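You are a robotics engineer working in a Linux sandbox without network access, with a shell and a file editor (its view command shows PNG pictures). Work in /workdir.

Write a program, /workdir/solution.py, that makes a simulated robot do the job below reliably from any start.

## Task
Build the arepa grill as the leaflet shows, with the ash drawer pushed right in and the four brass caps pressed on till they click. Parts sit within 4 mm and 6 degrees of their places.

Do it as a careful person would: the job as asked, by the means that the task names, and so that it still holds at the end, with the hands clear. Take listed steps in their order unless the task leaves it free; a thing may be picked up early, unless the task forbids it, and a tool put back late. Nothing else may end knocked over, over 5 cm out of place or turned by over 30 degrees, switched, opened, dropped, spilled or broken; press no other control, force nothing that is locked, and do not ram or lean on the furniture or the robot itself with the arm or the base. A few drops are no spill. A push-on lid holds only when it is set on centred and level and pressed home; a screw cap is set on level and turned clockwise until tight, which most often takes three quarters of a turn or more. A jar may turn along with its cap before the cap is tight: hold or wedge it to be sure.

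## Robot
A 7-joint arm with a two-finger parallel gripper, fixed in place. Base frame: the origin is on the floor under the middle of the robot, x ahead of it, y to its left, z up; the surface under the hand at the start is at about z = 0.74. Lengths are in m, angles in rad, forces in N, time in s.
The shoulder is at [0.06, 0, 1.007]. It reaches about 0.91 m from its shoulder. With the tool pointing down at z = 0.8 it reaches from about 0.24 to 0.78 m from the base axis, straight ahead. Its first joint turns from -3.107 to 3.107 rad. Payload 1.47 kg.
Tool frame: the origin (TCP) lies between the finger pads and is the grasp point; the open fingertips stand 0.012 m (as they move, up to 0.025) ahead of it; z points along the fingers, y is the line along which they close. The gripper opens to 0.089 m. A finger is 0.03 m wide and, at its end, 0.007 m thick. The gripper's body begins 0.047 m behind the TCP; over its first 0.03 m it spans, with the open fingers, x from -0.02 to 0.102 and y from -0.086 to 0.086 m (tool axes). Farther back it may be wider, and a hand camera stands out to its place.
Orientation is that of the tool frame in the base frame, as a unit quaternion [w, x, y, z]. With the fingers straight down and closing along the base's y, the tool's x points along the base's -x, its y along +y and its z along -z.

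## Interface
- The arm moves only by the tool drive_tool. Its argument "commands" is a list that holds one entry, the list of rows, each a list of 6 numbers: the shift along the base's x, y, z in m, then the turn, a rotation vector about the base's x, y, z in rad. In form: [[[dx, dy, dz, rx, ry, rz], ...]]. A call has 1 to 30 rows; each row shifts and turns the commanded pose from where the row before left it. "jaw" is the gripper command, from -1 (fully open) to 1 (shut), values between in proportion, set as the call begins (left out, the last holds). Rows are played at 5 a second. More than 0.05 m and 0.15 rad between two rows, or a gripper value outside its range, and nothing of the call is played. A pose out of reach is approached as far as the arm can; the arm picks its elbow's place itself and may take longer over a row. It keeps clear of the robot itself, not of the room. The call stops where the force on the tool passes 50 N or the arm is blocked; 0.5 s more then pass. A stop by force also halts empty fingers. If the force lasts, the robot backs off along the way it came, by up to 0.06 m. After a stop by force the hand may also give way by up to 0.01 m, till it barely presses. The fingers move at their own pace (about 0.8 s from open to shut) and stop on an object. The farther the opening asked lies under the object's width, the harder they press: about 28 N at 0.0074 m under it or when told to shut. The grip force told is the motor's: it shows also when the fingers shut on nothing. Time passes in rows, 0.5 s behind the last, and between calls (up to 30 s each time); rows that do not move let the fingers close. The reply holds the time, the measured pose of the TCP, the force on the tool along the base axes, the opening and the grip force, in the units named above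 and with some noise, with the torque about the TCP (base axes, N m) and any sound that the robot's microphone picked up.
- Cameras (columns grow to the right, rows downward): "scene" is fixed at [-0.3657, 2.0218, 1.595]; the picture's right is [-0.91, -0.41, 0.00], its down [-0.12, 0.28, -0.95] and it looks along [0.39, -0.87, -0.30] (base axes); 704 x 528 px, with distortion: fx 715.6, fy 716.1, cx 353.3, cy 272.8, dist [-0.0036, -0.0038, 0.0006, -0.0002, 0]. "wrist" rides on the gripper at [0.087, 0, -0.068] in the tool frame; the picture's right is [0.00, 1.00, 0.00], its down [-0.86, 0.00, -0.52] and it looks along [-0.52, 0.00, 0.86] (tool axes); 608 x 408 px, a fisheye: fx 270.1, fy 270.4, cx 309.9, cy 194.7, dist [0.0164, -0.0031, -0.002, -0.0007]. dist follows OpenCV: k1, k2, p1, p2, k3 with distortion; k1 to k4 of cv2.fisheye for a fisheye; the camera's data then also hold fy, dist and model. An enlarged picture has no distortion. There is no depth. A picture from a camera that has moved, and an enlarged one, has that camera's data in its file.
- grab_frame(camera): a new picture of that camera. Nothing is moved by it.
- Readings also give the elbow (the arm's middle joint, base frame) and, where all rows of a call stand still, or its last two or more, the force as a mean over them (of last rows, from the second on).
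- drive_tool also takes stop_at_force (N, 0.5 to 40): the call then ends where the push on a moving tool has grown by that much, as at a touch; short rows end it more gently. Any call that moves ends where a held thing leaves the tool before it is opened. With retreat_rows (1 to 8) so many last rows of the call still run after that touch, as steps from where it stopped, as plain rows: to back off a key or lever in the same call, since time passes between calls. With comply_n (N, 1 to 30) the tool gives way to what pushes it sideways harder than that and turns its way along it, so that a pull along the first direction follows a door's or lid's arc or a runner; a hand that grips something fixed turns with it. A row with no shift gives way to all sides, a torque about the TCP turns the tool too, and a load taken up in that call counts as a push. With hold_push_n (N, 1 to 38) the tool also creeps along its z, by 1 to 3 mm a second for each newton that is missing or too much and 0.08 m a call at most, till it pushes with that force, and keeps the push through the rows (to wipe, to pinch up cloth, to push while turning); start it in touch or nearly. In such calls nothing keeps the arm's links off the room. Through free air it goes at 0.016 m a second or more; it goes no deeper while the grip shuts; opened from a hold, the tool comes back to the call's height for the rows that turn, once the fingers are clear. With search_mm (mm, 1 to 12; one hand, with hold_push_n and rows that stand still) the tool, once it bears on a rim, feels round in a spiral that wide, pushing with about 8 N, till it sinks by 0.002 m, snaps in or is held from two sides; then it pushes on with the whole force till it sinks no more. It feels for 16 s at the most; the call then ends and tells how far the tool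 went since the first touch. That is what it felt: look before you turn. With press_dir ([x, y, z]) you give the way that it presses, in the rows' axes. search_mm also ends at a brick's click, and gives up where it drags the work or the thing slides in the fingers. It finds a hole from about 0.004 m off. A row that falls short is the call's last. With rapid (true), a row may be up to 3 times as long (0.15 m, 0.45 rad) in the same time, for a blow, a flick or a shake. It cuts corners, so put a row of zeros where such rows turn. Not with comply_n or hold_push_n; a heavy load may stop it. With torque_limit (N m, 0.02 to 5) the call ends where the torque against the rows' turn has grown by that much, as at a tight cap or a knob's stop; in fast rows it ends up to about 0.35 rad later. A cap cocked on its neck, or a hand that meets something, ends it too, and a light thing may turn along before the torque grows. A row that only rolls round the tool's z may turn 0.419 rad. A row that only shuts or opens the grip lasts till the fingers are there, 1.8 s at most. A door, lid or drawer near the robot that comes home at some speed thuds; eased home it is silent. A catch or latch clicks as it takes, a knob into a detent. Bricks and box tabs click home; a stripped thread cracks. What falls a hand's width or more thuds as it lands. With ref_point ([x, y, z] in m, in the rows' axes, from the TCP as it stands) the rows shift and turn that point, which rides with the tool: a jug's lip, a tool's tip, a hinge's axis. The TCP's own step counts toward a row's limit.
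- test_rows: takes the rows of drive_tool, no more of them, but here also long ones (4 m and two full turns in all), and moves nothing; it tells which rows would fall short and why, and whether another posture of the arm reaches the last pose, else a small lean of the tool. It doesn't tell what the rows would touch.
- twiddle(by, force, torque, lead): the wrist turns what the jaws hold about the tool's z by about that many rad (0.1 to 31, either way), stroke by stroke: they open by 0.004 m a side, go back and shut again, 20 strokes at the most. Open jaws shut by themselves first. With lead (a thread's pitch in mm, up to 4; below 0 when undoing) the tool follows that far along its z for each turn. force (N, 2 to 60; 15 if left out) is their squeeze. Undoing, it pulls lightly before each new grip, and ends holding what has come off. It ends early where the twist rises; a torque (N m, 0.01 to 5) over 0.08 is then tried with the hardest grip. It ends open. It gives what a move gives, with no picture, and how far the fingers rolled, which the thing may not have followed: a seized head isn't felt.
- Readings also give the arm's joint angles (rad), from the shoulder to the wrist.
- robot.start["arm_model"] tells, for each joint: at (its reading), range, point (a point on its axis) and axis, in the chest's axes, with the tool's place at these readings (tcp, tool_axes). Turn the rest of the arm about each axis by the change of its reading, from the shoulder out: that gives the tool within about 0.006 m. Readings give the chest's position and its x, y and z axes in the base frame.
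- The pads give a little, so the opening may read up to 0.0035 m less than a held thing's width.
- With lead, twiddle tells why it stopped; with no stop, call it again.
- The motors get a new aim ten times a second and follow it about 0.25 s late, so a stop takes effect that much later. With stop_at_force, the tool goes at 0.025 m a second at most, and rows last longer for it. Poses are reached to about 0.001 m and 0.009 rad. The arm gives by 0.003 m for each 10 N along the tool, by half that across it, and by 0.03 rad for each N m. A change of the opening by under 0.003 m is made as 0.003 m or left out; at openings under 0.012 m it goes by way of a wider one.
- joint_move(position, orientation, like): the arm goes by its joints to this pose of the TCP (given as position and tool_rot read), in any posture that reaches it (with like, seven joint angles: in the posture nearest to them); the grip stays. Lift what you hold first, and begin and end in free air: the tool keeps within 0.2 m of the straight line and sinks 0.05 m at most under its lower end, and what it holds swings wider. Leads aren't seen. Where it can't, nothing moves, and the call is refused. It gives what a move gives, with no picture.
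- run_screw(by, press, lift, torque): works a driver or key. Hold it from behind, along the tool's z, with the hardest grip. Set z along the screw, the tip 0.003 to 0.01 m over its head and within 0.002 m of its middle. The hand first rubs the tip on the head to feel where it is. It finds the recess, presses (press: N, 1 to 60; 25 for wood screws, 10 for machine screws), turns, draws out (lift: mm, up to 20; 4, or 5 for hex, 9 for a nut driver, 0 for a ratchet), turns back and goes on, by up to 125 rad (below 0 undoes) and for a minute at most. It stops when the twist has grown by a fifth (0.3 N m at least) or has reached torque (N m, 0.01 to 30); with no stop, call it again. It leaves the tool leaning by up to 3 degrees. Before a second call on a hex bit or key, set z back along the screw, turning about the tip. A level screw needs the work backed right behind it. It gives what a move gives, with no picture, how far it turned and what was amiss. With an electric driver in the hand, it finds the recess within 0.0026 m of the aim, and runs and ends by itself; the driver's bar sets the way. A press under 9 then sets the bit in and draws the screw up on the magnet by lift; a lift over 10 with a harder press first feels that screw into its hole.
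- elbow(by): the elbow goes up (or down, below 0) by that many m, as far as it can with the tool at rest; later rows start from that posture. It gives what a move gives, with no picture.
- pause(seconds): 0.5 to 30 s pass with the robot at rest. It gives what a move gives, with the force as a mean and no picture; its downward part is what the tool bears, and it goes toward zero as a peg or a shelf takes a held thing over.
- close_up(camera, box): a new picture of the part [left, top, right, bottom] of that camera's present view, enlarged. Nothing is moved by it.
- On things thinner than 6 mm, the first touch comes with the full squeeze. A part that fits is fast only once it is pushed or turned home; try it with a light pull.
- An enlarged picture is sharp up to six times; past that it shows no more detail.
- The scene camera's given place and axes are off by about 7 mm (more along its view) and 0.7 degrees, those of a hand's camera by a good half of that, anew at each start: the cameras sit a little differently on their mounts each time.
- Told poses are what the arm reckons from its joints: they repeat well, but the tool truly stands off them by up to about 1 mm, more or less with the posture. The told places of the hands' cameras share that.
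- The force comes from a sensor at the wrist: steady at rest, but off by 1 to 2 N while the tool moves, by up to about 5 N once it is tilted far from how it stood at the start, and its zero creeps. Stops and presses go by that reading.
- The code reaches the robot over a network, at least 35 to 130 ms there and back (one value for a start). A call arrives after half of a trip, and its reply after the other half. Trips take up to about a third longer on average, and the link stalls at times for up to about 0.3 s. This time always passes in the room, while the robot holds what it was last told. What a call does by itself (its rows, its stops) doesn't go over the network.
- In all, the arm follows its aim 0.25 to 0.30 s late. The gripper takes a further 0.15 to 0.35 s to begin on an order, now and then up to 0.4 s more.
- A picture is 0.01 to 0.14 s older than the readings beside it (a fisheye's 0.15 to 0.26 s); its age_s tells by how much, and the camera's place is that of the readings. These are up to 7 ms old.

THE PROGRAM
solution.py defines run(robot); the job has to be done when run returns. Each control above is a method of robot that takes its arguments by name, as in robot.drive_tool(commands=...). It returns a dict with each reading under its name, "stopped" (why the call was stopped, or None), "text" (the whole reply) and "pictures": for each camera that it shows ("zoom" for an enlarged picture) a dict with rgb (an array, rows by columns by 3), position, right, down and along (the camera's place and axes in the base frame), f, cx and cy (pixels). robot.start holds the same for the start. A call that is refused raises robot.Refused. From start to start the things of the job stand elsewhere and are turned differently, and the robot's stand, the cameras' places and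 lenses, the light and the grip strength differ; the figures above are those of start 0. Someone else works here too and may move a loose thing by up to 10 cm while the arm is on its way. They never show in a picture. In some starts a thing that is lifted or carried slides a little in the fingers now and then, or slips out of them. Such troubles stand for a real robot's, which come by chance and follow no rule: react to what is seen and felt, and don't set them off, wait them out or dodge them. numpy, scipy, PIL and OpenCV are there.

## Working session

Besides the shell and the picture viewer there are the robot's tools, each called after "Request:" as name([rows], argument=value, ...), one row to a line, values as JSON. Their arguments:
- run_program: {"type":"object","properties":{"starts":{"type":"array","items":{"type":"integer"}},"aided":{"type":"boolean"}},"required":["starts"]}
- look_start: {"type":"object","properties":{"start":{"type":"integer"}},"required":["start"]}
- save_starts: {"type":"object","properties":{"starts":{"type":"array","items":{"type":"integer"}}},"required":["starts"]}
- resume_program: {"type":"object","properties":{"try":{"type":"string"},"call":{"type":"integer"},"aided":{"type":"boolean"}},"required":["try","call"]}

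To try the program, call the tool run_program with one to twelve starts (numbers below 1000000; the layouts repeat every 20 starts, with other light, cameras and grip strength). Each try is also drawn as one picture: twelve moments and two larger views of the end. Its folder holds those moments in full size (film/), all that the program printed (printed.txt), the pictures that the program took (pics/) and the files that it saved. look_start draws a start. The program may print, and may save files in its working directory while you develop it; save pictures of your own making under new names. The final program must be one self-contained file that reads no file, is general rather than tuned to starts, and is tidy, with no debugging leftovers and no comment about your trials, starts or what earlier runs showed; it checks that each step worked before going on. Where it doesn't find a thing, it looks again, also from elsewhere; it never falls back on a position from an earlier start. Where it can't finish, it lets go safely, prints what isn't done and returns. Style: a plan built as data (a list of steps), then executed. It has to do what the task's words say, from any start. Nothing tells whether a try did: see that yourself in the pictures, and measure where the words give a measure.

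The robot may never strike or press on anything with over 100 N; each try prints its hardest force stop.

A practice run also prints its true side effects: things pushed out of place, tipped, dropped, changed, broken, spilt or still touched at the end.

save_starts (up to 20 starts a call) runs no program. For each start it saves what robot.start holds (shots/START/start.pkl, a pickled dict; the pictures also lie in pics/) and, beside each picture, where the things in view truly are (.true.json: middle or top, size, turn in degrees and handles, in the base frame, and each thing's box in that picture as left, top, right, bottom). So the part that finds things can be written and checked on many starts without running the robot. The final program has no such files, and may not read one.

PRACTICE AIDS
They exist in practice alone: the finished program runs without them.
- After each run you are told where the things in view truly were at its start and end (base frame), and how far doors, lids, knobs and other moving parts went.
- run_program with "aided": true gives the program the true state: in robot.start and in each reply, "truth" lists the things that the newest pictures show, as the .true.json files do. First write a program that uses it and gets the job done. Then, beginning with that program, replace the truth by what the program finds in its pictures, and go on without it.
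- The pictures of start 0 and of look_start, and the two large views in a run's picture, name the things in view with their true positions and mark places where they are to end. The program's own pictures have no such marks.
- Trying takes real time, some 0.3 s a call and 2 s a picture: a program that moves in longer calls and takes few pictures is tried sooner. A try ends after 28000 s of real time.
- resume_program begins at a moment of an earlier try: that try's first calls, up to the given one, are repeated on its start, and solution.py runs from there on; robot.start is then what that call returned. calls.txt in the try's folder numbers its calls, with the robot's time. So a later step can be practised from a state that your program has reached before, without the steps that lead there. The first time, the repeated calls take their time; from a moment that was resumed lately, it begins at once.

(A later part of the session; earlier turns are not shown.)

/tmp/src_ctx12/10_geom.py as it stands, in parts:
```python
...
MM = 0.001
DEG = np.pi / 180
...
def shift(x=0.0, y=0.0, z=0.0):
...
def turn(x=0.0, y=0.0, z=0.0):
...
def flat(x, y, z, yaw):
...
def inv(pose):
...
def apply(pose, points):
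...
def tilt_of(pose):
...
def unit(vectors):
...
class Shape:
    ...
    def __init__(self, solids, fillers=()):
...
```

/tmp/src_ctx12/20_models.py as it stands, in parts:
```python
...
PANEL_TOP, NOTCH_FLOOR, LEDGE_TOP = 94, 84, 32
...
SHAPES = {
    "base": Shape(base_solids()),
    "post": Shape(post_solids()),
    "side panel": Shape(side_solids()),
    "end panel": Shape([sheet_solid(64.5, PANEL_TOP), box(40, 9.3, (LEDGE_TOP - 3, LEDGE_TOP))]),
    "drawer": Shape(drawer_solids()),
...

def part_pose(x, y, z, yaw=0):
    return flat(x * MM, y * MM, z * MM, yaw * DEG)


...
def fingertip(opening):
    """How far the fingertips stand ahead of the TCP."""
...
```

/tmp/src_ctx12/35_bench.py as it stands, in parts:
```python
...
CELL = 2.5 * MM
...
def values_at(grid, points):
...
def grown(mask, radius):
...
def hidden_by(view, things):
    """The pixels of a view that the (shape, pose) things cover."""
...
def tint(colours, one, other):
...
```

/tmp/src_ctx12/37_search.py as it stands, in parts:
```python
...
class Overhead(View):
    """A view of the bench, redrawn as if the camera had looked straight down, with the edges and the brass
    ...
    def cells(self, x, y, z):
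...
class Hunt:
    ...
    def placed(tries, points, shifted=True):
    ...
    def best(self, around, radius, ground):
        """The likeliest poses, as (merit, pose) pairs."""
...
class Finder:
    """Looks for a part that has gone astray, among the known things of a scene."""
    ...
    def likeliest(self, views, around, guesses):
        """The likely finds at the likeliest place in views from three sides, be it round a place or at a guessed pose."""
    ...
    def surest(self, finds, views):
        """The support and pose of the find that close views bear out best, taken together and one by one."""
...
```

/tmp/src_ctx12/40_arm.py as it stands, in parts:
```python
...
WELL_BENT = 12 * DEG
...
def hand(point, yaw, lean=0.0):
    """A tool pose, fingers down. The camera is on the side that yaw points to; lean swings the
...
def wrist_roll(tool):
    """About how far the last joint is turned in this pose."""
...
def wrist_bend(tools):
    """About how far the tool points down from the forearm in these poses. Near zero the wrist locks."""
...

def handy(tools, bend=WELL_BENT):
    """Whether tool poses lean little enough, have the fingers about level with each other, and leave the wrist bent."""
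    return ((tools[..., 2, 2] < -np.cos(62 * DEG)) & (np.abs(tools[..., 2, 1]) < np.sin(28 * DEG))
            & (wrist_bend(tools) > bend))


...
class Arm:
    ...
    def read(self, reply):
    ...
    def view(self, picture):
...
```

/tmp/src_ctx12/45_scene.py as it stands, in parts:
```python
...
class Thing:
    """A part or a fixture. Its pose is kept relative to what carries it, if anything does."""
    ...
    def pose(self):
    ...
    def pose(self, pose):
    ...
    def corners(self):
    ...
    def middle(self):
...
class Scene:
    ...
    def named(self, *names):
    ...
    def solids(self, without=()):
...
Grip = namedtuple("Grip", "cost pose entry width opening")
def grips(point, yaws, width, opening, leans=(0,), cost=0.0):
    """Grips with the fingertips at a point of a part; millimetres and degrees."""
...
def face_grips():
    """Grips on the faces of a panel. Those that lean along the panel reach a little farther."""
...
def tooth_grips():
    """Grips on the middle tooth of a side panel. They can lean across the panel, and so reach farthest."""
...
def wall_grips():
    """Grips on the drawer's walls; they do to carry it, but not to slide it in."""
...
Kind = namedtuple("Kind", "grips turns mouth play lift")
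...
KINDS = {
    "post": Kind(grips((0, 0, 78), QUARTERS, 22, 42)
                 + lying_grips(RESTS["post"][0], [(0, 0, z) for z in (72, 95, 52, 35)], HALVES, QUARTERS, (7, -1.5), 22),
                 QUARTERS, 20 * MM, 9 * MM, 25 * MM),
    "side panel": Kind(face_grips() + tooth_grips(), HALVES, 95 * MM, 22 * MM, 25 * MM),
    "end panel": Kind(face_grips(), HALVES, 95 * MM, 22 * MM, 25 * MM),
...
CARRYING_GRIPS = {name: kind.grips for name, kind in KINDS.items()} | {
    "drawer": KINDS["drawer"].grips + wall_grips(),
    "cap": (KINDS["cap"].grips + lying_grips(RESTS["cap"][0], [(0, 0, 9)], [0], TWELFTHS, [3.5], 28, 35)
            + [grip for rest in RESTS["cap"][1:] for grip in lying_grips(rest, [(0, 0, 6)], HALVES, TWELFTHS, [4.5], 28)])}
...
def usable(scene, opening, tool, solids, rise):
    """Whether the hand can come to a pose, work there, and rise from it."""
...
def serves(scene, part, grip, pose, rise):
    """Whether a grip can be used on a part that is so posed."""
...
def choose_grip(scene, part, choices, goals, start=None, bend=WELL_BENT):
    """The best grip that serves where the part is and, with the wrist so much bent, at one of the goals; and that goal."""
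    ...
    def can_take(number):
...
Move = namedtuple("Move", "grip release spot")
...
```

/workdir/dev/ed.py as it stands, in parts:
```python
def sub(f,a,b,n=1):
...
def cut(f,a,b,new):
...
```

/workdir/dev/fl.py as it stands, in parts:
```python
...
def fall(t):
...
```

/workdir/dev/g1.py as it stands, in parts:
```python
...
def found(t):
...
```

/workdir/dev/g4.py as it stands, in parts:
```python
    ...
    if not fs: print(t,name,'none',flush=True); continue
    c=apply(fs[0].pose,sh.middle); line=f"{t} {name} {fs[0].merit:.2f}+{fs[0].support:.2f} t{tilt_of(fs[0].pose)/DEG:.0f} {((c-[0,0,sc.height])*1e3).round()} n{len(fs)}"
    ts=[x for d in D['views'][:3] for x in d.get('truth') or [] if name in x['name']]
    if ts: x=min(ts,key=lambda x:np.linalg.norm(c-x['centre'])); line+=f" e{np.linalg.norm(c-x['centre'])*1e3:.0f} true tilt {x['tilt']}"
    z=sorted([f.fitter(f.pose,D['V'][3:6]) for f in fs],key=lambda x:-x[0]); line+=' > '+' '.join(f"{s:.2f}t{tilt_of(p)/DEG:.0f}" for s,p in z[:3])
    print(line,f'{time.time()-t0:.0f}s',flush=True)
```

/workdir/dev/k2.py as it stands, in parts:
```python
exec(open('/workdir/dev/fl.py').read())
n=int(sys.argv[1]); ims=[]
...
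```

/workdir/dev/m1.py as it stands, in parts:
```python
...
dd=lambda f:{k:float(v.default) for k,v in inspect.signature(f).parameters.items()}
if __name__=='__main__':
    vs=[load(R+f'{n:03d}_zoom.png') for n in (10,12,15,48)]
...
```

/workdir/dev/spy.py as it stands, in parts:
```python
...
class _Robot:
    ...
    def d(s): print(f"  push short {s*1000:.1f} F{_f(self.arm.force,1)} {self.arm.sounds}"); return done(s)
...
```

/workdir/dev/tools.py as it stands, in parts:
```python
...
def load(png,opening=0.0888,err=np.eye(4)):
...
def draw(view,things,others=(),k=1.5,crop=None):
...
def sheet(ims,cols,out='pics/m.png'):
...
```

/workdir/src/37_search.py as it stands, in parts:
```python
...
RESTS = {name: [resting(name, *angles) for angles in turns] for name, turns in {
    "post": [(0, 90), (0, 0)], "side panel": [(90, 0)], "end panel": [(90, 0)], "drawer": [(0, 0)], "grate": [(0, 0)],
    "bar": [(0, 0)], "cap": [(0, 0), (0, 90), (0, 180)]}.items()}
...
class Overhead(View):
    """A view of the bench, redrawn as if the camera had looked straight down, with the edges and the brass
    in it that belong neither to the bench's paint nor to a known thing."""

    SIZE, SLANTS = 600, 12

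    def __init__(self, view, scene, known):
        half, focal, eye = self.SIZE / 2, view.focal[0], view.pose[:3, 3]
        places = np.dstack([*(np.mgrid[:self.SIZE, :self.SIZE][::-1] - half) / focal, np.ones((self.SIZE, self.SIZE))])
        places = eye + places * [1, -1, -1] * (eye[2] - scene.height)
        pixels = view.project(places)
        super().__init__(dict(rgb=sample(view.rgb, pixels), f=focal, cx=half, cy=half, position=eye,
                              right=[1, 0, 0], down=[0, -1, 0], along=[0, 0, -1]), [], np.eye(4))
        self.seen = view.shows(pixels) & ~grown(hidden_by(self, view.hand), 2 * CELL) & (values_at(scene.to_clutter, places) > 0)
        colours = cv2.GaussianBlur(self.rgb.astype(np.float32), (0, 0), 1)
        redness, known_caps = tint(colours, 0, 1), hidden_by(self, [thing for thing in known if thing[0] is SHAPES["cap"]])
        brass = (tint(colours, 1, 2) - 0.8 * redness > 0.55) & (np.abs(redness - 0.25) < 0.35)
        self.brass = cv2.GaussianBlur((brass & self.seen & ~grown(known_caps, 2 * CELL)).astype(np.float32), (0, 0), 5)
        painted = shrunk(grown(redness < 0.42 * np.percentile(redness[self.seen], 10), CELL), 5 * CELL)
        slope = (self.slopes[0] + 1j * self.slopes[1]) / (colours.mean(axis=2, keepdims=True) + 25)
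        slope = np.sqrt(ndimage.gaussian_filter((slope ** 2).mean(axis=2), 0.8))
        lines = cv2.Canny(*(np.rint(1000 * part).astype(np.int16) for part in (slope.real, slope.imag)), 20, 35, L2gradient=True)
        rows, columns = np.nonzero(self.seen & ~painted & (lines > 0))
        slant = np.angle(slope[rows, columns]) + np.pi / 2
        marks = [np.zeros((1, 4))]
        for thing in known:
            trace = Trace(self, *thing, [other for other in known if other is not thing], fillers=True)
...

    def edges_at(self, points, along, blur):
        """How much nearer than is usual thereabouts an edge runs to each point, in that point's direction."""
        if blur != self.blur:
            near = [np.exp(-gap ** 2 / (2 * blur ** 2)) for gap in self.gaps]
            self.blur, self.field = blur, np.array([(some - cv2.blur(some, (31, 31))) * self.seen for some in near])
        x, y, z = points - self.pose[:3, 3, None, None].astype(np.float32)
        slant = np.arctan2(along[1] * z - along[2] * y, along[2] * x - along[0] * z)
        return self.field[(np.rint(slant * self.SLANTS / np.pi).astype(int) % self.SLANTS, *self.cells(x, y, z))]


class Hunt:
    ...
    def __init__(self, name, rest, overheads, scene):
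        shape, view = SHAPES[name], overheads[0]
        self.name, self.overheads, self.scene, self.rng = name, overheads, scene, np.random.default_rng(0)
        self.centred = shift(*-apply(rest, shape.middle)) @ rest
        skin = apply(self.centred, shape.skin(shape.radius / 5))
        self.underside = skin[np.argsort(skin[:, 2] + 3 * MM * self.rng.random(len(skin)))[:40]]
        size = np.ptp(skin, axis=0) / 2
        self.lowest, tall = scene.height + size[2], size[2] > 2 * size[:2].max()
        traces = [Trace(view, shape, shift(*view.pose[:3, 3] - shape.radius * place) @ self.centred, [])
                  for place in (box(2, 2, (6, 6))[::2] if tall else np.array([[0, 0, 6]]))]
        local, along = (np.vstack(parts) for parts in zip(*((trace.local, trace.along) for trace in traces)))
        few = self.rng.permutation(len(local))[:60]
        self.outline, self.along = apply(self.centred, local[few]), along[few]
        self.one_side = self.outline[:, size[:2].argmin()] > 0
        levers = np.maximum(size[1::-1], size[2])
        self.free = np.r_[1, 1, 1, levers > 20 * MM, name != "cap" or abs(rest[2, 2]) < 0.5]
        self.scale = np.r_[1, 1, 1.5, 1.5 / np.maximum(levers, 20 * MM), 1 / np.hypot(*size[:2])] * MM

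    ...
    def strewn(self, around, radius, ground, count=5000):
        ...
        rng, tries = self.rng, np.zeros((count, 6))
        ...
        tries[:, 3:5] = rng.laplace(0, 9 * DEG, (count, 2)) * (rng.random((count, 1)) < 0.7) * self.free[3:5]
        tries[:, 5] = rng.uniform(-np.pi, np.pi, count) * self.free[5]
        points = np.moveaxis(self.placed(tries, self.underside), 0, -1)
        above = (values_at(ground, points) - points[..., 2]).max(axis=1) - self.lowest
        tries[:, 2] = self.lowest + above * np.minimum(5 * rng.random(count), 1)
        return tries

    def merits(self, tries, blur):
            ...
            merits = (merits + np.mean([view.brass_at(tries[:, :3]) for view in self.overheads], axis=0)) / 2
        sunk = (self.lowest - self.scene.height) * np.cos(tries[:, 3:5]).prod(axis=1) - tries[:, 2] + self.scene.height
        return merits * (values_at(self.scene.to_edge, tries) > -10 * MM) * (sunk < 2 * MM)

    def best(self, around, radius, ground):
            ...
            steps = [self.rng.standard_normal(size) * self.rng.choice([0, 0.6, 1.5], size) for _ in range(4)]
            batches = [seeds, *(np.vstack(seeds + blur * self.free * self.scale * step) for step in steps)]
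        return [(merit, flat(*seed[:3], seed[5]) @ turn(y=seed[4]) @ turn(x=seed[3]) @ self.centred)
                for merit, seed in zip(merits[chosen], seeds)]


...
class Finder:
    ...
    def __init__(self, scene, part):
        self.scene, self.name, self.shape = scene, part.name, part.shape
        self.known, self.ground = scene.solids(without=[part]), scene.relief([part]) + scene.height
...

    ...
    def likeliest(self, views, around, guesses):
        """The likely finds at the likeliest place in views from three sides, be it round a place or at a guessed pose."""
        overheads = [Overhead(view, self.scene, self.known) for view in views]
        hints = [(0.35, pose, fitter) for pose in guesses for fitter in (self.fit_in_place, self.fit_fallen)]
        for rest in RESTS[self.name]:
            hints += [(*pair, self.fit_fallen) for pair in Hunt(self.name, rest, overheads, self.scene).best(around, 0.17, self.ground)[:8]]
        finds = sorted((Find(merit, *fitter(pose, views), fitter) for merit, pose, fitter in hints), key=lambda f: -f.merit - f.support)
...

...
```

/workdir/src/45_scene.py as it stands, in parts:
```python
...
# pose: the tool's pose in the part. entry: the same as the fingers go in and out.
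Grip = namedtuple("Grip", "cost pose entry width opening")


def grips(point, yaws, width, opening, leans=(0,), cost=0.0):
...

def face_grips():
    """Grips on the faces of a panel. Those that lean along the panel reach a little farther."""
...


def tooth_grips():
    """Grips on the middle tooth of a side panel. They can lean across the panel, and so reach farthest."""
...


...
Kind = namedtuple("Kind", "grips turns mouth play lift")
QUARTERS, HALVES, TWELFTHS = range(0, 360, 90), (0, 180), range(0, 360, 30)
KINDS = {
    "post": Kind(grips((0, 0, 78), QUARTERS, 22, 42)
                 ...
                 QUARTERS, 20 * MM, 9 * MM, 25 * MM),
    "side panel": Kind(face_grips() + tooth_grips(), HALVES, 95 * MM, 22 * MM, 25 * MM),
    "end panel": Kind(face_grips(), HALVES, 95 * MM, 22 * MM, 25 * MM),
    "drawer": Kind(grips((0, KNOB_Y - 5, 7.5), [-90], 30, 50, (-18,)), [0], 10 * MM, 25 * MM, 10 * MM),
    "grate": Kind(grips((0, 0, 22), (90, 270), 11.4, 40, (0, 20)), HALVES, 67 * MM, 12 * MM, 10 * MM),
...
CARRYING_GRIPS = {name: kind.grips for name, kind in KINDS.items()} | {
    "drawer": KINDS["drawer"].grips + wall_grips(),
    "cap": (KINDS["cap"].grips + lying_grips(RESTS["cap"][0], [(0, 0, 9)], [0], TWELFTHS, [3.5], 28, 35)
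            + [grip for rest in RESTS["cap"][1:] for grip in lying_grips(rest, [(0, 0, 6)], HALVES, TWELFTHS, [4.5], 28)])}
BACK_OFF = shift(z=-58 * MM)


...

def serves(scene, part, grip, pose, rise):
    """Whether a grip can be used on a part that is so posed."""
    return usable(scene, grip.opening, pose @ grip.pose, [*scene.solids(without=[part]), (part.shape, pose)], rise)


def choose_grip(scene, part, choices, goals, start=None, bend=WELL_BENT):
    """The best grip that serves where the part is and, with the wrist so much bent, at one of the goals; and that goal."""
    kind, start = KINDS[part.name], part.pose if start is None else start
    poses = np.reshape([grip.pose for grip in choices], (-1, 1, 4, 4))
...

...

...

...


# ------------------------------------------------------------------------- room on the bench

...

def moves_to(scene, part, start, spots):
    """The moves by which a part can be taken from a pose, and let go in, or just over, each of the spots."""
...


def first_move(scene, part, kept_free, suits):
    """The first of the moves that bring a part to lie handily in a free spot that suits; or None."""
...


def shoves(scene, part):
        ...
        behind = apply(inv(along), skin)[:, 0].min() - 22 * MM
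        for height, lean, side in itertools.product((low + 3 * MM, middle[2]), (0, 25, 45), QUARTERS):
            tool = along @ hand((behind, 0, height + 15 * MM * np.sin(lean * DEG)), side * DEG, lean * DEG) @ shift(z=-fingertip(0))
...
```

View /workdir/pics/m.png

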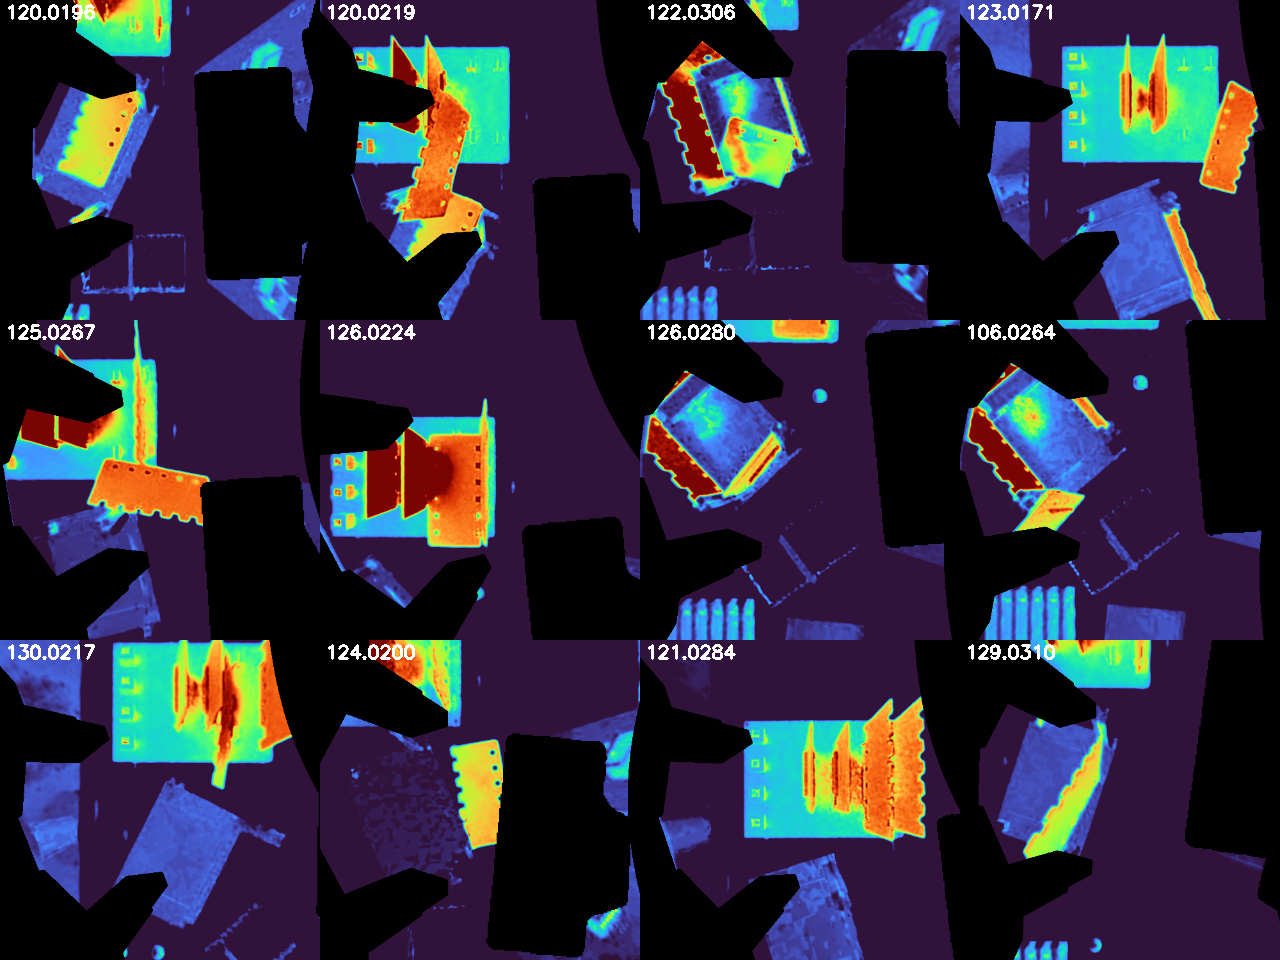

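```bash
cd /workdir; cat dev/ed.py; cat > /tmp/e1.py <<'EOF'
exec(open('/workdir/dev/ed.py').read())
sub('F','''    """A view of the bench, redrawn as if the camera had looked straight down, with the edges and the brass
    in it that belong neither to the bench's paint nor to a known thing."""''','''    """A view of the bench, redrawn as if the camera had looked straight down, with the edges, the brass
    and the orange in it that belong neither to the bench's paint nor to a known thing."""''')
sub('F','''    def __init__(self, view, scene, known):
        half,''','''    def __init__(self, view, scene, part):
        def masks(*names):
            return grown(hidden_by(self, [(t.shape, t.pose) for t in scene.named(*names) if t is not part]), 2 * CELL)

        half,''')
sub('F','''        redness, known_caps = tint(colours, 0, 1), hidden_by(self, [thing for thing in known if thing[0] is SHAPES["cap"]])
''','''        redness, known = tint(colours, 0, 1), scene.solids(without=[part])
''')
sub('F','''(brass & self.seen & ~grown(known_caps, 2 * CELL)).astype(np.float32), (0, 0), 5)
''','''(brass & self.seen & ~masks("cap")).astype(np.float32), (0, 0), 5)
        orange = np.where(masks("rack", "holder"), np.interp(redness, [0.4, 0.7], [-1, 0.5]), np.interp(redness, [0.2, 0.5], [-1, 1]))
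        self.orange = cv2.GaussianBlur(orange * (self.seen & ~masks("post", *PANELS)), (0, 0), 2)
''')
sub('F','''    def edges_at(''','''    def orange_at(self, points, normals):
        """How much orange the flat faces cover, each given by some points on it and by its normal."""
        sight = points - self.pose[:3, 3, None, None]
        facing = np.abs((unit(sight.mean(axis=2).T) * normals).sum(axis=1))
        return self.orange[self.cells(*sight)].mean(axis=1) * facing

    def edges_at(''')
sub('F','''        size = np.ptp(skin, axis=0) / 2
''','''        self.face = self.rng.permutation(skin)[:50]
        size = np.ptp(skin, axis=0) / 2
''')
sub('F','''        tries[:, 5] = rng''','''        if self.name in PANELS:
            tries[:, 3:5] += rng.uniform(-90 * DEG, 90 * DEG, (count, 2)) * (rng.random((count, 2)) < [0.7, 0.25])
        tries[:, 5] = rng''')
sub('F','''points = np.moveaxis(self.placed(tries, self.underside), 0, -1)
        above = (values_at(ground, points) - points[..., 2]).max(axis=1) - self.lowest
        tries[:, 2] = self.lowest + above * np.minimum(5 * rng.random(count), 1)
''','''points = np.moveaxis(self.placed(tries, self.underside), 0, -1)
        low, high = ((under - points[..., 2]).max(axis=1) for under in (self.scene.height, values_at(ground, points)))
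        tries[:, 2] = low + (high - low) * np.minimum((1.5 if self.name in PANELS else 5) * rng.random(count), 1)
''')
sub('F','''        sunk = (self.lowest - self.scene.height) * np.cos(tries[:, 3:5]).prod(axis=1) - tries[:, 2] + self.scene.height
        return merits * (values_at(self.scene.to_edge, tries) > -10 * MM) * (sunk < 2 * MM)
''','''        if self.name in PANELS:
            face, normals = self.placed(tries, self.face), Rotation.from_euler("xyz", tries[:, 3:]).apply([0, 0, 1])
            merits = (merits + np.mean([view.orange_at(face, normals) for view in self.overheads], axis=0)) / 2
        sunk = self.scene.height - self.placed(tries, self.underside)[2].min(axis=1)
        return merits * (values_at(self.scene.to_edge, tries) > -10 * MM) * (sunk < 4 * MM)
''')
sub('F','''        self.lowest, tall = scene.height + size[2], size[2] > 2 * size[:2].max()
''','''        tall = size[2] > 2 * size[:2].max()
''')
sub('F','''            batches = [seeds, *(''','''            reversed_seeds = seeds * [1, 1, 1, -1, -1, 1] + [0, 0, 0, 0, 0, np.pi * self.free[5]]
            batches = [seeds, reversed_seeds, *(''')
sub('F','''overheads = [Overhead(view, self.scene, self.known) for view in views]''','''overheads = [Overhead(view, self.scene, self.part) for view in views]''')
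sub('F','''        self.scene, self.name, self.shape = scene, part.name, part.shape''','''        self.scene, self.part, self.name, self.shape = scene, part, part.name, part.shape''')
sub('M','''def part_pose(''','''PANELS = ("side panel", "end panel")


def part_pose(''')
EOF
python /tmp/e1.py; sed -i 's/^PANELS = /PANELS = /' src/20_models.py
cat > dev/g5.py <<'EOF'
# python dev/g5.py tags -> offline hunt with overlay sheet; results cached in data/found.pkl
exec(open('/workdir/dev/fl.py').read())
import time,os
from multiprocessing import Pool
def one(t):
    D=fall(t); sc=D['scene']; name=D['name']; sh=SHAPES[name]; t0=time.time(); part=Thing(name,D['pose']); F=Finder(sc,part)
    fs=F.likeliest(D['V'][:3],apply(D['pose'],sh.middle)[:2],[D['pose'],*D.get('guesses',[])])
    if not fs: return t,None,f'{t} {name} none',D['V'][1].rgb[:320,:320]
    c=apply(fs[0].pose,sh.middle); line=f"{t} {name} {fs[0].merit:.2f}+{fs[0].support:.2f} t{tilt_of(fs[0].pose)/DEG:.0f} {((c-[0,0,sc.height])*1e3).round()} n{len(fs)}"
    s,p=F.surest(fs,D['V'][3:6]); line+=f" > {s:.2f} t{tilt_of(p)/DEG:.0f}"; c=apply(p,sh.middle)
    key={'side panel':'notched','end panel':'ledged'}.get(name,name); ts=[x for d in D['views'][:6] for x in d.get('truth') or [] if key in x['name']]
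    if ts: x=D.get('true') or min(ts,key=lambda x:np.linalg.norm(c-x['centre'])); line+=f" e{np.linalg.norm(c-x['centre'])*1e3:.0f} true tilt {x['tilt']}"
    v=D['V'][4]; im=draw(v,[(sh,p)],sc.solids(),k=320/max(v.rgb.shape)); cv2.putText(im,t,(5,18),0,.6,(255,255,0),2)
    return t,p,line+f' {time.time()-t0:.0f}s',im
if __name__=='__main__':
    C=pickle.load(open('/workdir/data/found.pkl','rb')) if os.path.exists('/workdir/data/found.pkl') else {}; ims=[]
    with Pool(2) as P:
        for t,p,line,im in P.imap(one,sys.argv[1:]): print(line,flush=True); C[t]=p; ims.append(im)
    pickle.dump(C,open('/workdir/data/found.pkl','wb')); sheet(ims,5)
EOF
echo "120.0196 120.0219 122.0306 123.0171 125.0267 126.0224 126.0280 127.0186 130.0217 124.0200 121.0284 123.0195 124.0222 129.0310 106.0264" > dev/panels.txt
OMP_NUM_THREADS=1 python dev/g5.py $(cat dev/panels.txt)
```

```text
def sub(f,a,b,n=1):
    f={'G':'src/10_geom.py','M':'src/20_models.py','V':'src/30_vision.py','B':'src/35_bench.py','F':'src/37_search.py','A':'src/40_arm.py','S':'src/45_scene.py','J':'src/50_job.py','spy':'dev/spy.py'}.get(f,f)
    s=open('/workdir/'+f).read(); assert s.count(a)>=1,(f,a); assert n==0 or s.count(a)==1,('ambiguous',f,a)
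    open('/workdir/'+f,'w').write(s.replace(a,b))
def cut(f,a,b,new):
    p='/workdir/'+{'G':'src/10_geom.py','M':'src/20_models.py','V':'src/30_vision.py','B':'src/35_bench.py','F':'src/37_search.py','F':'src/37_search.py','A':'src/40_arm.py','S':'src/45_scene.py','J':'src/50_job.py','spy':'dev/spy.py'}.get(f,f)
    s=open(p).read(); i=s.index(a); j=s.index(b,i+1) if b else len(s); open(p,'w').write(s[:i]+new+s[j:])
120.0196 side panel 0.61+0.84 t90 [580.  43.  18.] n6 > 0.90 t90 e2 true tilt 90 10s
120.0219 side panel 0.45+0.69 t89 [580.  43.  19.] n8 > 0.66 t90 e167 true tilt 31 10s
122.0306 end panel 0.55+0.74 t88 [ 583. -143.   26.] n8 > 0.86 t89 e1 true tilt 89 10s
123.0171 side panel 0.35+0.68 t109 [736. 189.  17.] n8 > 0.78 t109 e1 true tilt 110 10s
125.0267 side panel 0.37+0.69 t59 [659.  78.  33.] n8 > 0.73 t59 e1 true tilt 59 9s
126.0224 side panel 0.32+0.73 t89 [593. 285.  29.] n8 > 0.87 t89 e2 true tilt 90 11s
126.0280 end panel 0.20+0.71 t4 [529. -42.  58.] n10 > 0.84 t4 e2 true tilt 4 9s
127.0186 side panel 0.37+0.63 t51 [688.  29.  40.] n8 > 0.72 t51 e1 true tilt 51 10s
130.0217 side panel 0.25+0.53 t29 [606. 293.  51.] n8 > 0.69 t29 e1 true tilt 29 9s
124.0200 side panel 0.30+0.84 t90 [707.  17.   1.] n4 > 0.82 t90 e1 true tilt 90 9s
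121.0284 side panel 0.35+0.43 t2 [692. 211.  58.] n10 > 0.72 t2 e2 true tilt 3 10s
123.0195 end panel 0.35+0.65 t3 [532. 259.  56.] n2 > 0.89 t3 e1 true tilt 3 8s
124.0222 side panel 0.35+0.47 t2 [642. 256.  58.] n10 > 0.73 t2 e1 true tilt 3 9s
129.0310 side panel 0.18+0.61 t138 [649. -24. 110.] n11 > 0.64 t138 e1 true tilt 42 9s
106.0264 end panel 0.26+0.67 t90 [ 486. -153.   63.] n8 > 0.74 t91 8s
```

View /workdir/pics/m.png

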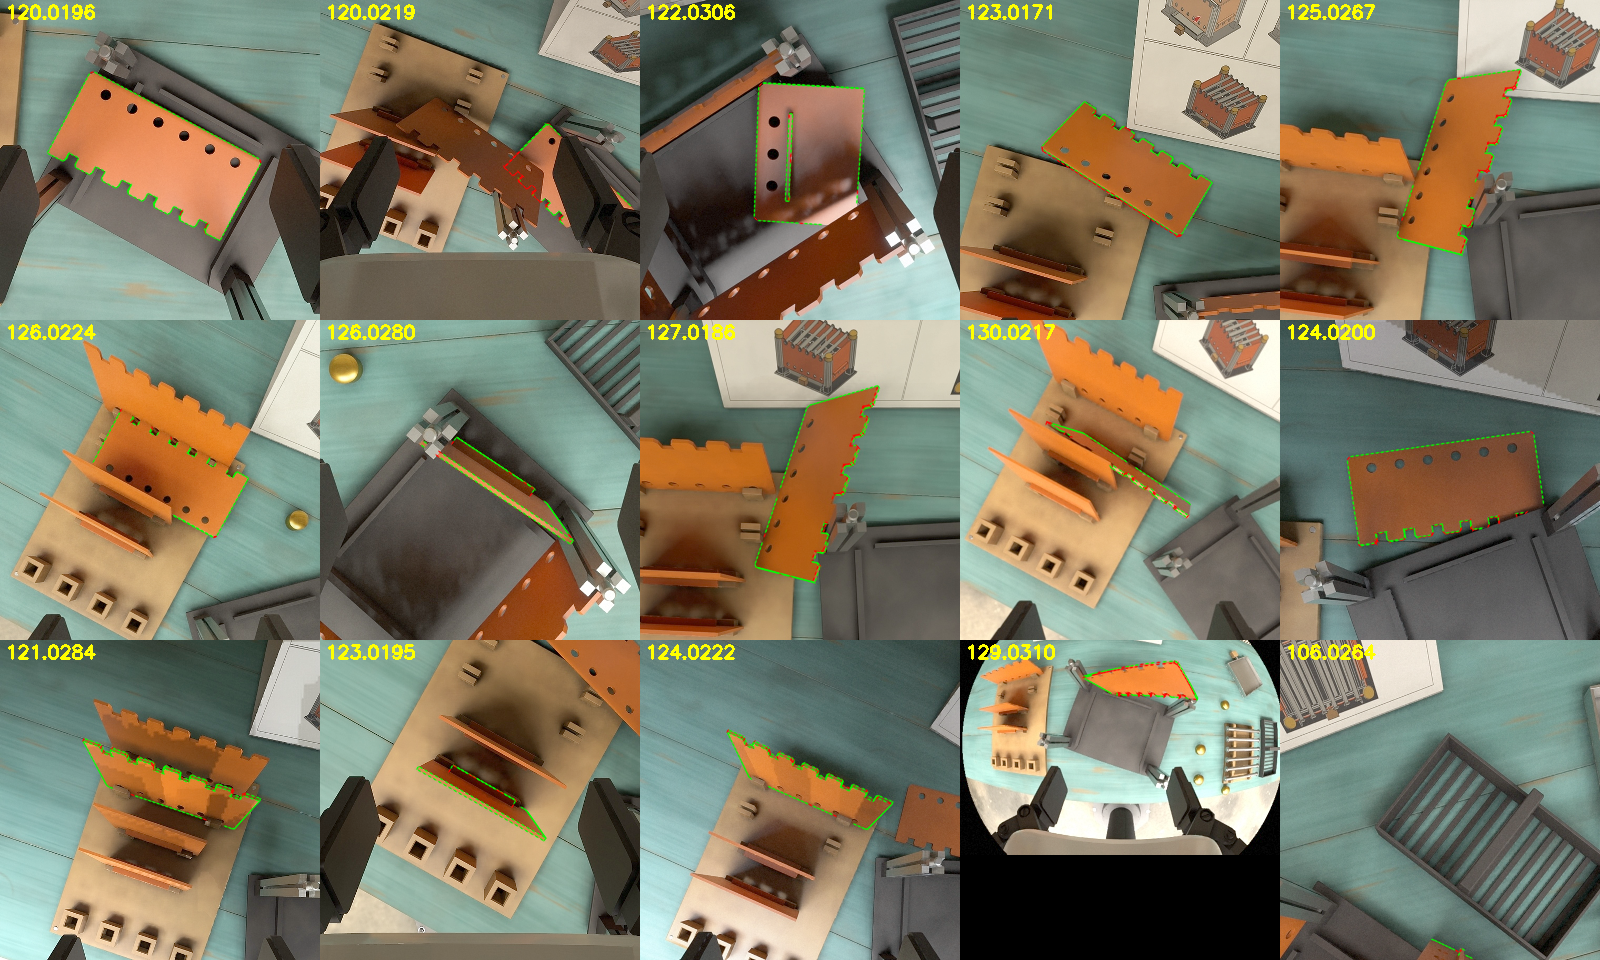

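```bash
cd /workdir; cat dev/resume.py dev/st.py; cat > /tmp/e2.py <<'EOF'
exec(open('/workdir/dev/ed.py').read())
# finder: end-over-end variants
sub('F','''            reversed_seeds = seeds * [1, 1, 1, -1, -1, 1] + [0, 0, 0, 0, 0, np.pi * self.free[5]]
            batches = [seeds, reversed_seeds, *(''','''            reversed_seeds = seeds * [1, 1, 1, -1, -1, 1] + [0, 0, 0, 0, 0, np.pi * self.free[5]]
            batches = [seeds, reversed_seeds, *(''')
sub('F','''        return [(merit, flat(*seed[:3], seed[5]) @ turn(y=seed[4]) @ turn(x=seed[3]) @ self.centred)
                for merit, seed in zip(merits[chosen], seeds)]''','''        seeds = np.vstack([seeds[:8], reversed_seeds[:2]])
        return [(merit, flat(*seed[:3], seed[5]) @ turn(y=seed[4]) @ turn(x=seed[3]) @ self.centred)
                for merit, seed in zip(self.merits(seeds, blur), seeds)]''')
sub('F','''.best(around, 0.17, self.ground)[:8]]''','''.best(around, 0.17, self.ground)]''')
sub('F','''"end panel": [(90, 0)]''','''"end panel": [(97.2, 0)]''')
# handy
sub('A','''def handy(tools, bend=WELL_BENT):''','''def handy(tools, bend=WELL_BENT, askew=28 * DEG):''')
sub('A','''    return ((tools[..., 2, 2] < -np.cos(62 * DEG)) & (np.abs(tools[..., 2, 1]) < np.sin(28 * DEG))
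            & (wrist_bend(tools) > bend))''','''    return (tools[..., 2, 2] < -np.cos(62 * DEG)) & (np.abs(tools[..., 2, 1]) < np.sin(askew)) & (wrist_bend(tools) > bend)''')
cut('S','def face_grips():','def tooth_grips','''def face_grips(offsets=(0,), leans=(0, 25, 45), cost=0.0):
    """Grips on the faces of a panel, at places along its top. Those that lean along it reach a little farther."""
    found = []
    for offset, yaw, lean in itertools.product(offsets, HALVES, leans):
        x, depth = offset + 25 * np.sin(lean * DEG) * np.cos(yaw * DEG), np.interp(abs(lean), [0, 25, 45], [32, 24, 15])
        found += grips((x, 0, PANEL_TOP - depth), [yaw], 3, 26, [lean], cost + abs(offset) / 40)
    return found


def edge_grips(half_length):
    """Grips on the faces of a panel that reach over its ends or its foot."""
    edges = [(shift(x * MM, 0, z * MM) @ turn(y=angle * DEG) @ shift(z=-(PANEL_TOP - 8) * MM), offsets)
             for x, z, angle, offsets in ((half_length, 47, 90, (0, 25, -25)), (-half_length, 47, -90, (0, 25, -25)),
                                          (0, 0, 180, (0, 45, -45)))]
    return [grip._replace(pose=edge @ grip.pose, entry=edge @ grip.pose)
            for edge, offsets in edges for grip in face_grips(offsets, (0, 25, -25), 8)]


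def corner_grips(point, slopes, width, opening):
    """Grips that close along a panel, with a corner of the pads at a point (or its twin across the panel), and
    the fingers at so many degrees to the panel's face."""
    poses = [turn(z=side * DEG) @ shift(*np.multiply(point, MM)) @ turn(x=-slope * DEG)
             @ hand((0, 15 * MM * np.sign(89 - slope), fingertip(width * MM)), yaw * DEG)
             for slope, side, yaw in itertools.product(slopes, HALVES, (90, 270))]
    return [Grip(7 + number / 8, pose, pose, width * MM, opening * MM) for number, pose in enumerate(poses)]


def swung(angle):
    """A side panel's turn about its middle tooth."""
    return shift(z=(NOTCH_FLOOR + 4) * MM) @ turn(x=angle) @ shift(z=-(NOTCH_FLOOR + 4) * MM)


def dangling_grips():
    """Grips on the middle tooth of a side panel that lies flat. The panel swings down as it is lifted."""
    return [grip._replace(pose=swung(-np.sign(grip.pose[1, 2]) * (np.arccos(-grip.pose[2, 2]) - 20 * DEG)) @ grip.pose)
            for grip in corner_grips((0, -0.6, NOTCH_FLOOR + 1.7), (90, 110), 19, 23)]


def ledge_grips():
    """Grips that carry an end panel which lies flat by the ledge that is uppermost."""
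    faces = [turn(z=side * DEG) @ shift(0, 2.7 * MM, (LEDGE_TOP - 1.5) * MM) @ turn(x=-90 * DEG) for side in HALVES]
    upright = [grip for x, lean in itertools.product((0, 22, -22), (0, 20, -20))
               for grip in grips((x, 0, 15 * abs(np.sin(lean * DEG))), HALVES, 3, 20, [lean], 6 + abs(x) / 20)]
    upright += grips((0, 0, 0), (90, 270), 80, 88.8, cost=7)
    return [grip._replace(pose=face @ grip.pose, entry=face @ grip.pose) for face in faces for grip in upright]


''')
sub('S','''QUARTERS, HALVES, TWELFTHS = range(0, 360, 90), (0, 180), range(0, 360, 30)
''','')
sub('S','''Grip = namedtuple("Grip", "cost pose entry width opening")
''','''Grip = namedtuple("Grip", "cost pose entry width opening")
QUARTERS, HALVES, TWELFTHS = range(0, 360, 90), (0, 180), range(0, 360, 30)
''')
sub('S','''    "side panel": Kind(face_grips() + tooth_grips(), HALVES, 95 * MM, 22 * MM, 25 * MM),
    "end panel": Kind(face_grips(), HALVES, 95 * MM, 22 * MM, 25 * MM),
''','''    "side panel": Kind(face_grips() + tooth_grips() + face_grips((0, 35, -35, 68, -68), (0, 25, -25), 5) + dangling_grips(),
                       HALVES, 95 * MM, 22 * MM, 25 * MM),
    "end panel": Kind(face_grips() + face_grips((0, 30, -30), (0, 25, -25), 5)
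                      + corner_grips((0, 2.7, LEDGE_TOP - 1.5), (45, 37, 55), 80, 88.8), HALVES, 95 * MM, 22 * MM, 25 * MM),
''')
sub('S','''    "drawer": KINDS["drawer"].grips + wall_grips(),
''','''    "side panel": face_grips((0, 35, -35, 68, -68), (0, 25, -25)) + edge_grips(99.5),
    "end panel": face_grips((0, 30, -30), (0, 25, -25)) + edge_grips(64.5) + ledge_grips(),
    "drawer": KINDS["drawer"].grips + wall_grips(),
''')
sub('S','''def serves(scene, part, grip, pose, rise):
    """Whether a grip can be used on a part that is so posed."""
    return usable(scene, grip.opening, pose @ grip.pose, [*scene.solids(without=[part]), (part.shape, pose)], rise)
''','''def can_take(scene, part, grip, pose):
    """Whether a grip can be used to lift a part that is so posed."""
    tool, solids = pose @ grip.entry, [*scene.solids(without=[part]), (part.shape, pose)]
    return handy(tool, askew=MOST_ASKEW[part.name]) and usable(scene, grip.opening, tool, solids, KINDS[part.name].lift)
''')
sub('S','''BACK_OFF = shift(z=-58 * MM)
''','''MOST_ASKEW = {name: (62 if name in PANELS else 28) * DEG for name in KINDS}
BACK_OFF = shift(z=-58 * MM)
''')
cut('S','''    kind, start = KINDS[part.name], part.pose if start is None else start''','''# ------------------------------------------------------------------------- room on''','''    start, askew, others = part.pose if start is None else start, MOST_ASKEW[part.name], scene.solids(without=[part])
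    taking = start @ np.reshape([grip.entry for grip in choices], (-1, 1, 4, 4))
    leaving = np.array(goals) @ np.reshape([grip.pose for grip in choices], (-1, 1, 4, 4))
    strain = 3 * np.maximum(25 * DEG - np.minimum(wrist_bend(taking), wrist_bend(leaving)), 0)

    def cost(pair):
        grip, rolls = choices[pair[0]], abs(wrist_roll(taking[pair[0], 0])) + abs(wrist_roll(leaving[tuple(pair)]))
        return grip.cost + 0.3 * rolls + strain[tuple(pair)] + 100 * goals[pair[1]][2, 3] + part.failed_grips[id(grip)]

    @lru_cache(maxsize=None)
    def lifts(number):
        return can_take(scene, part, choices[number], start)

    for i, j in sorted(np.argwhere(handy(taking, askew=askew) & handy(leaving, bend, askew)), key=cost):
        solids = others if choices[i].entry is not choices[i].pose else [*others, (part.shape, goals[j])]
        if lifts(i) and usable(scene, choices[i].opening, leaving[i, j], solids, KINDS[part.name].mouth + 20 * MM):
            return choices[i], goals[j]
    return None


''')
cut('S','def moves_to(','def first_move','''def releases(part, spot):
    """The poses in which a part can be let go so that it comes to lie in a spot: in it or just over it,
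    or, if it is a panel, raised about one of its edges."""
    poses = [shift(z=drop * MM) @ spot for drop in (0, 6, 12)]
    if part.name in PANELS:
        end, angle = part.shape.corners[:, 0].max(), 65 * DEG
        edges = (shift(), turn(x=-angle)), (shift(z=PANEL_TOP * MM), turn(x=angle)), (shift(end), turn(z=-angle)), (shift(-end), turn(z=angle))
        poses = [spot, *(spot @ edge @ raising @ inv(edge) for edge, raising in edges)]
    return [pose @ turn(z=angle * DEG) for pose in poses for angle in KINDS[part.name].turns]


def moves_to(scene, part, start, spots, choices=None):
    """The moves by which a part can be taken from a pose to each of the spots."""
    choices = [grip for grip in choices or CARRYING_GRIPS[part.name] if can_take(scene, part, grip, start)]
    for spot in spots if choices else ():
        choice = choose_grip(scene, part, choices, releases(part, spot), start)
        if choice:
            yield Move(*choice, spot)


''')
sub('S','''itertools.product((low + 3 * MM, middle[2]), (0, 25, 45), QUARTERS)''','''itertools.product((min(low + 3 * MM, middle[2] - 0.5 * MM), middle[2]), (0, 25, 45), QUARTERS)''')
EOF
python /tmp/e2.py
```

```text
# python dev/resume.py RUN CALL -> solution.py that carries on from that state
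import sys,base64,zlib,os,pickle
raw=open(f'/workdir/runs/{sys.argv[1]}/state_{int(sys.argv[2]):04d}.pkl','rb').read()
open('/tmp/res.py','w').write(f'''
import base64 as _b64,zlib as _zl
_D=_pk.loads(_zl.decompress(_b64.b64decode({base64.b64encode(zlib.compress(raw))!r})))
_init0=Builder.__init__
def _init(self,robot):
    if 'wrist' not in robot.start.get('pictures',{{}}): robot.start=dict(robot.start,pictures=robot.grab_frame(camera='wrist')['pictures'])
    _init0(self,robot); sc=self.scene; sc.height=_D['height']; self.arm.mount_error=_D['err']
    sc.to_edge=_D['edge'].astype(float); sc.to_clutter=_D['clutter'].astype(float)
    sc.things=[Thing(n,P) for n,P,c in _D['things']]
    for t,(n,P,c) in zip(sc.things,_D['things']):
        if isinstance(c,int): t.hand_over(sc.things[c])
    self.base=sc.named('base')[0]; self.fitted=[sc.things[i] for i in _D['fitted']]; _S['calls']+={int(sys.argv[2])}
    self.arm.look()
Builder.__init__=_init
PLAN=PLAN[_D['step']:{sys.argv[3] if len(sys.argv)>3 else ''}]
''')
os.system('/workdir/mk.sh /tmp/res.py')
# st('017_start60',604) -> scene of a state dump; plan(scene) draws it from above
exec(open('/workdir/dev/fl.py').read())
def st(run,call=None):
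    f=sorted(glob.glob(f'/workdir/runs/{run}/state_*.pkl'))[-1] if call is None else f'/workdir/runs/{run}/state_{call:04d}.pkl'
    D=pickle.load(open(f,'rb')); sc=Scene(D['height']); sc.to_edge=D['edge'].astype(float); sc.to_clutter=D['clutter'].astype(float)
    sc.things=[Thing(n,P) for n,P,c in D['things']]
    for t,(n,P,c) in zip(sc.things,D['things']):
        if isinstance(c,int): t.hand_over(sc.things[c])
    sc.fitted=[sc.things[i] for i in D['fitted']]; sc.base=sc.named('base')[0]; sc.D=D; return sc
def plan(sc,k=1):
    r=sc.relief([]); im=np.dstack([np.clip(60+r*1400,0,255)]*3).astype(np.uint8); im[sc.to_edge<0]//=3; im[sc.to_clutter<0,2]=0
    return cv2.resize(im[::-1,::-1],None,fx=k,fy=k,interpolation=0)
```

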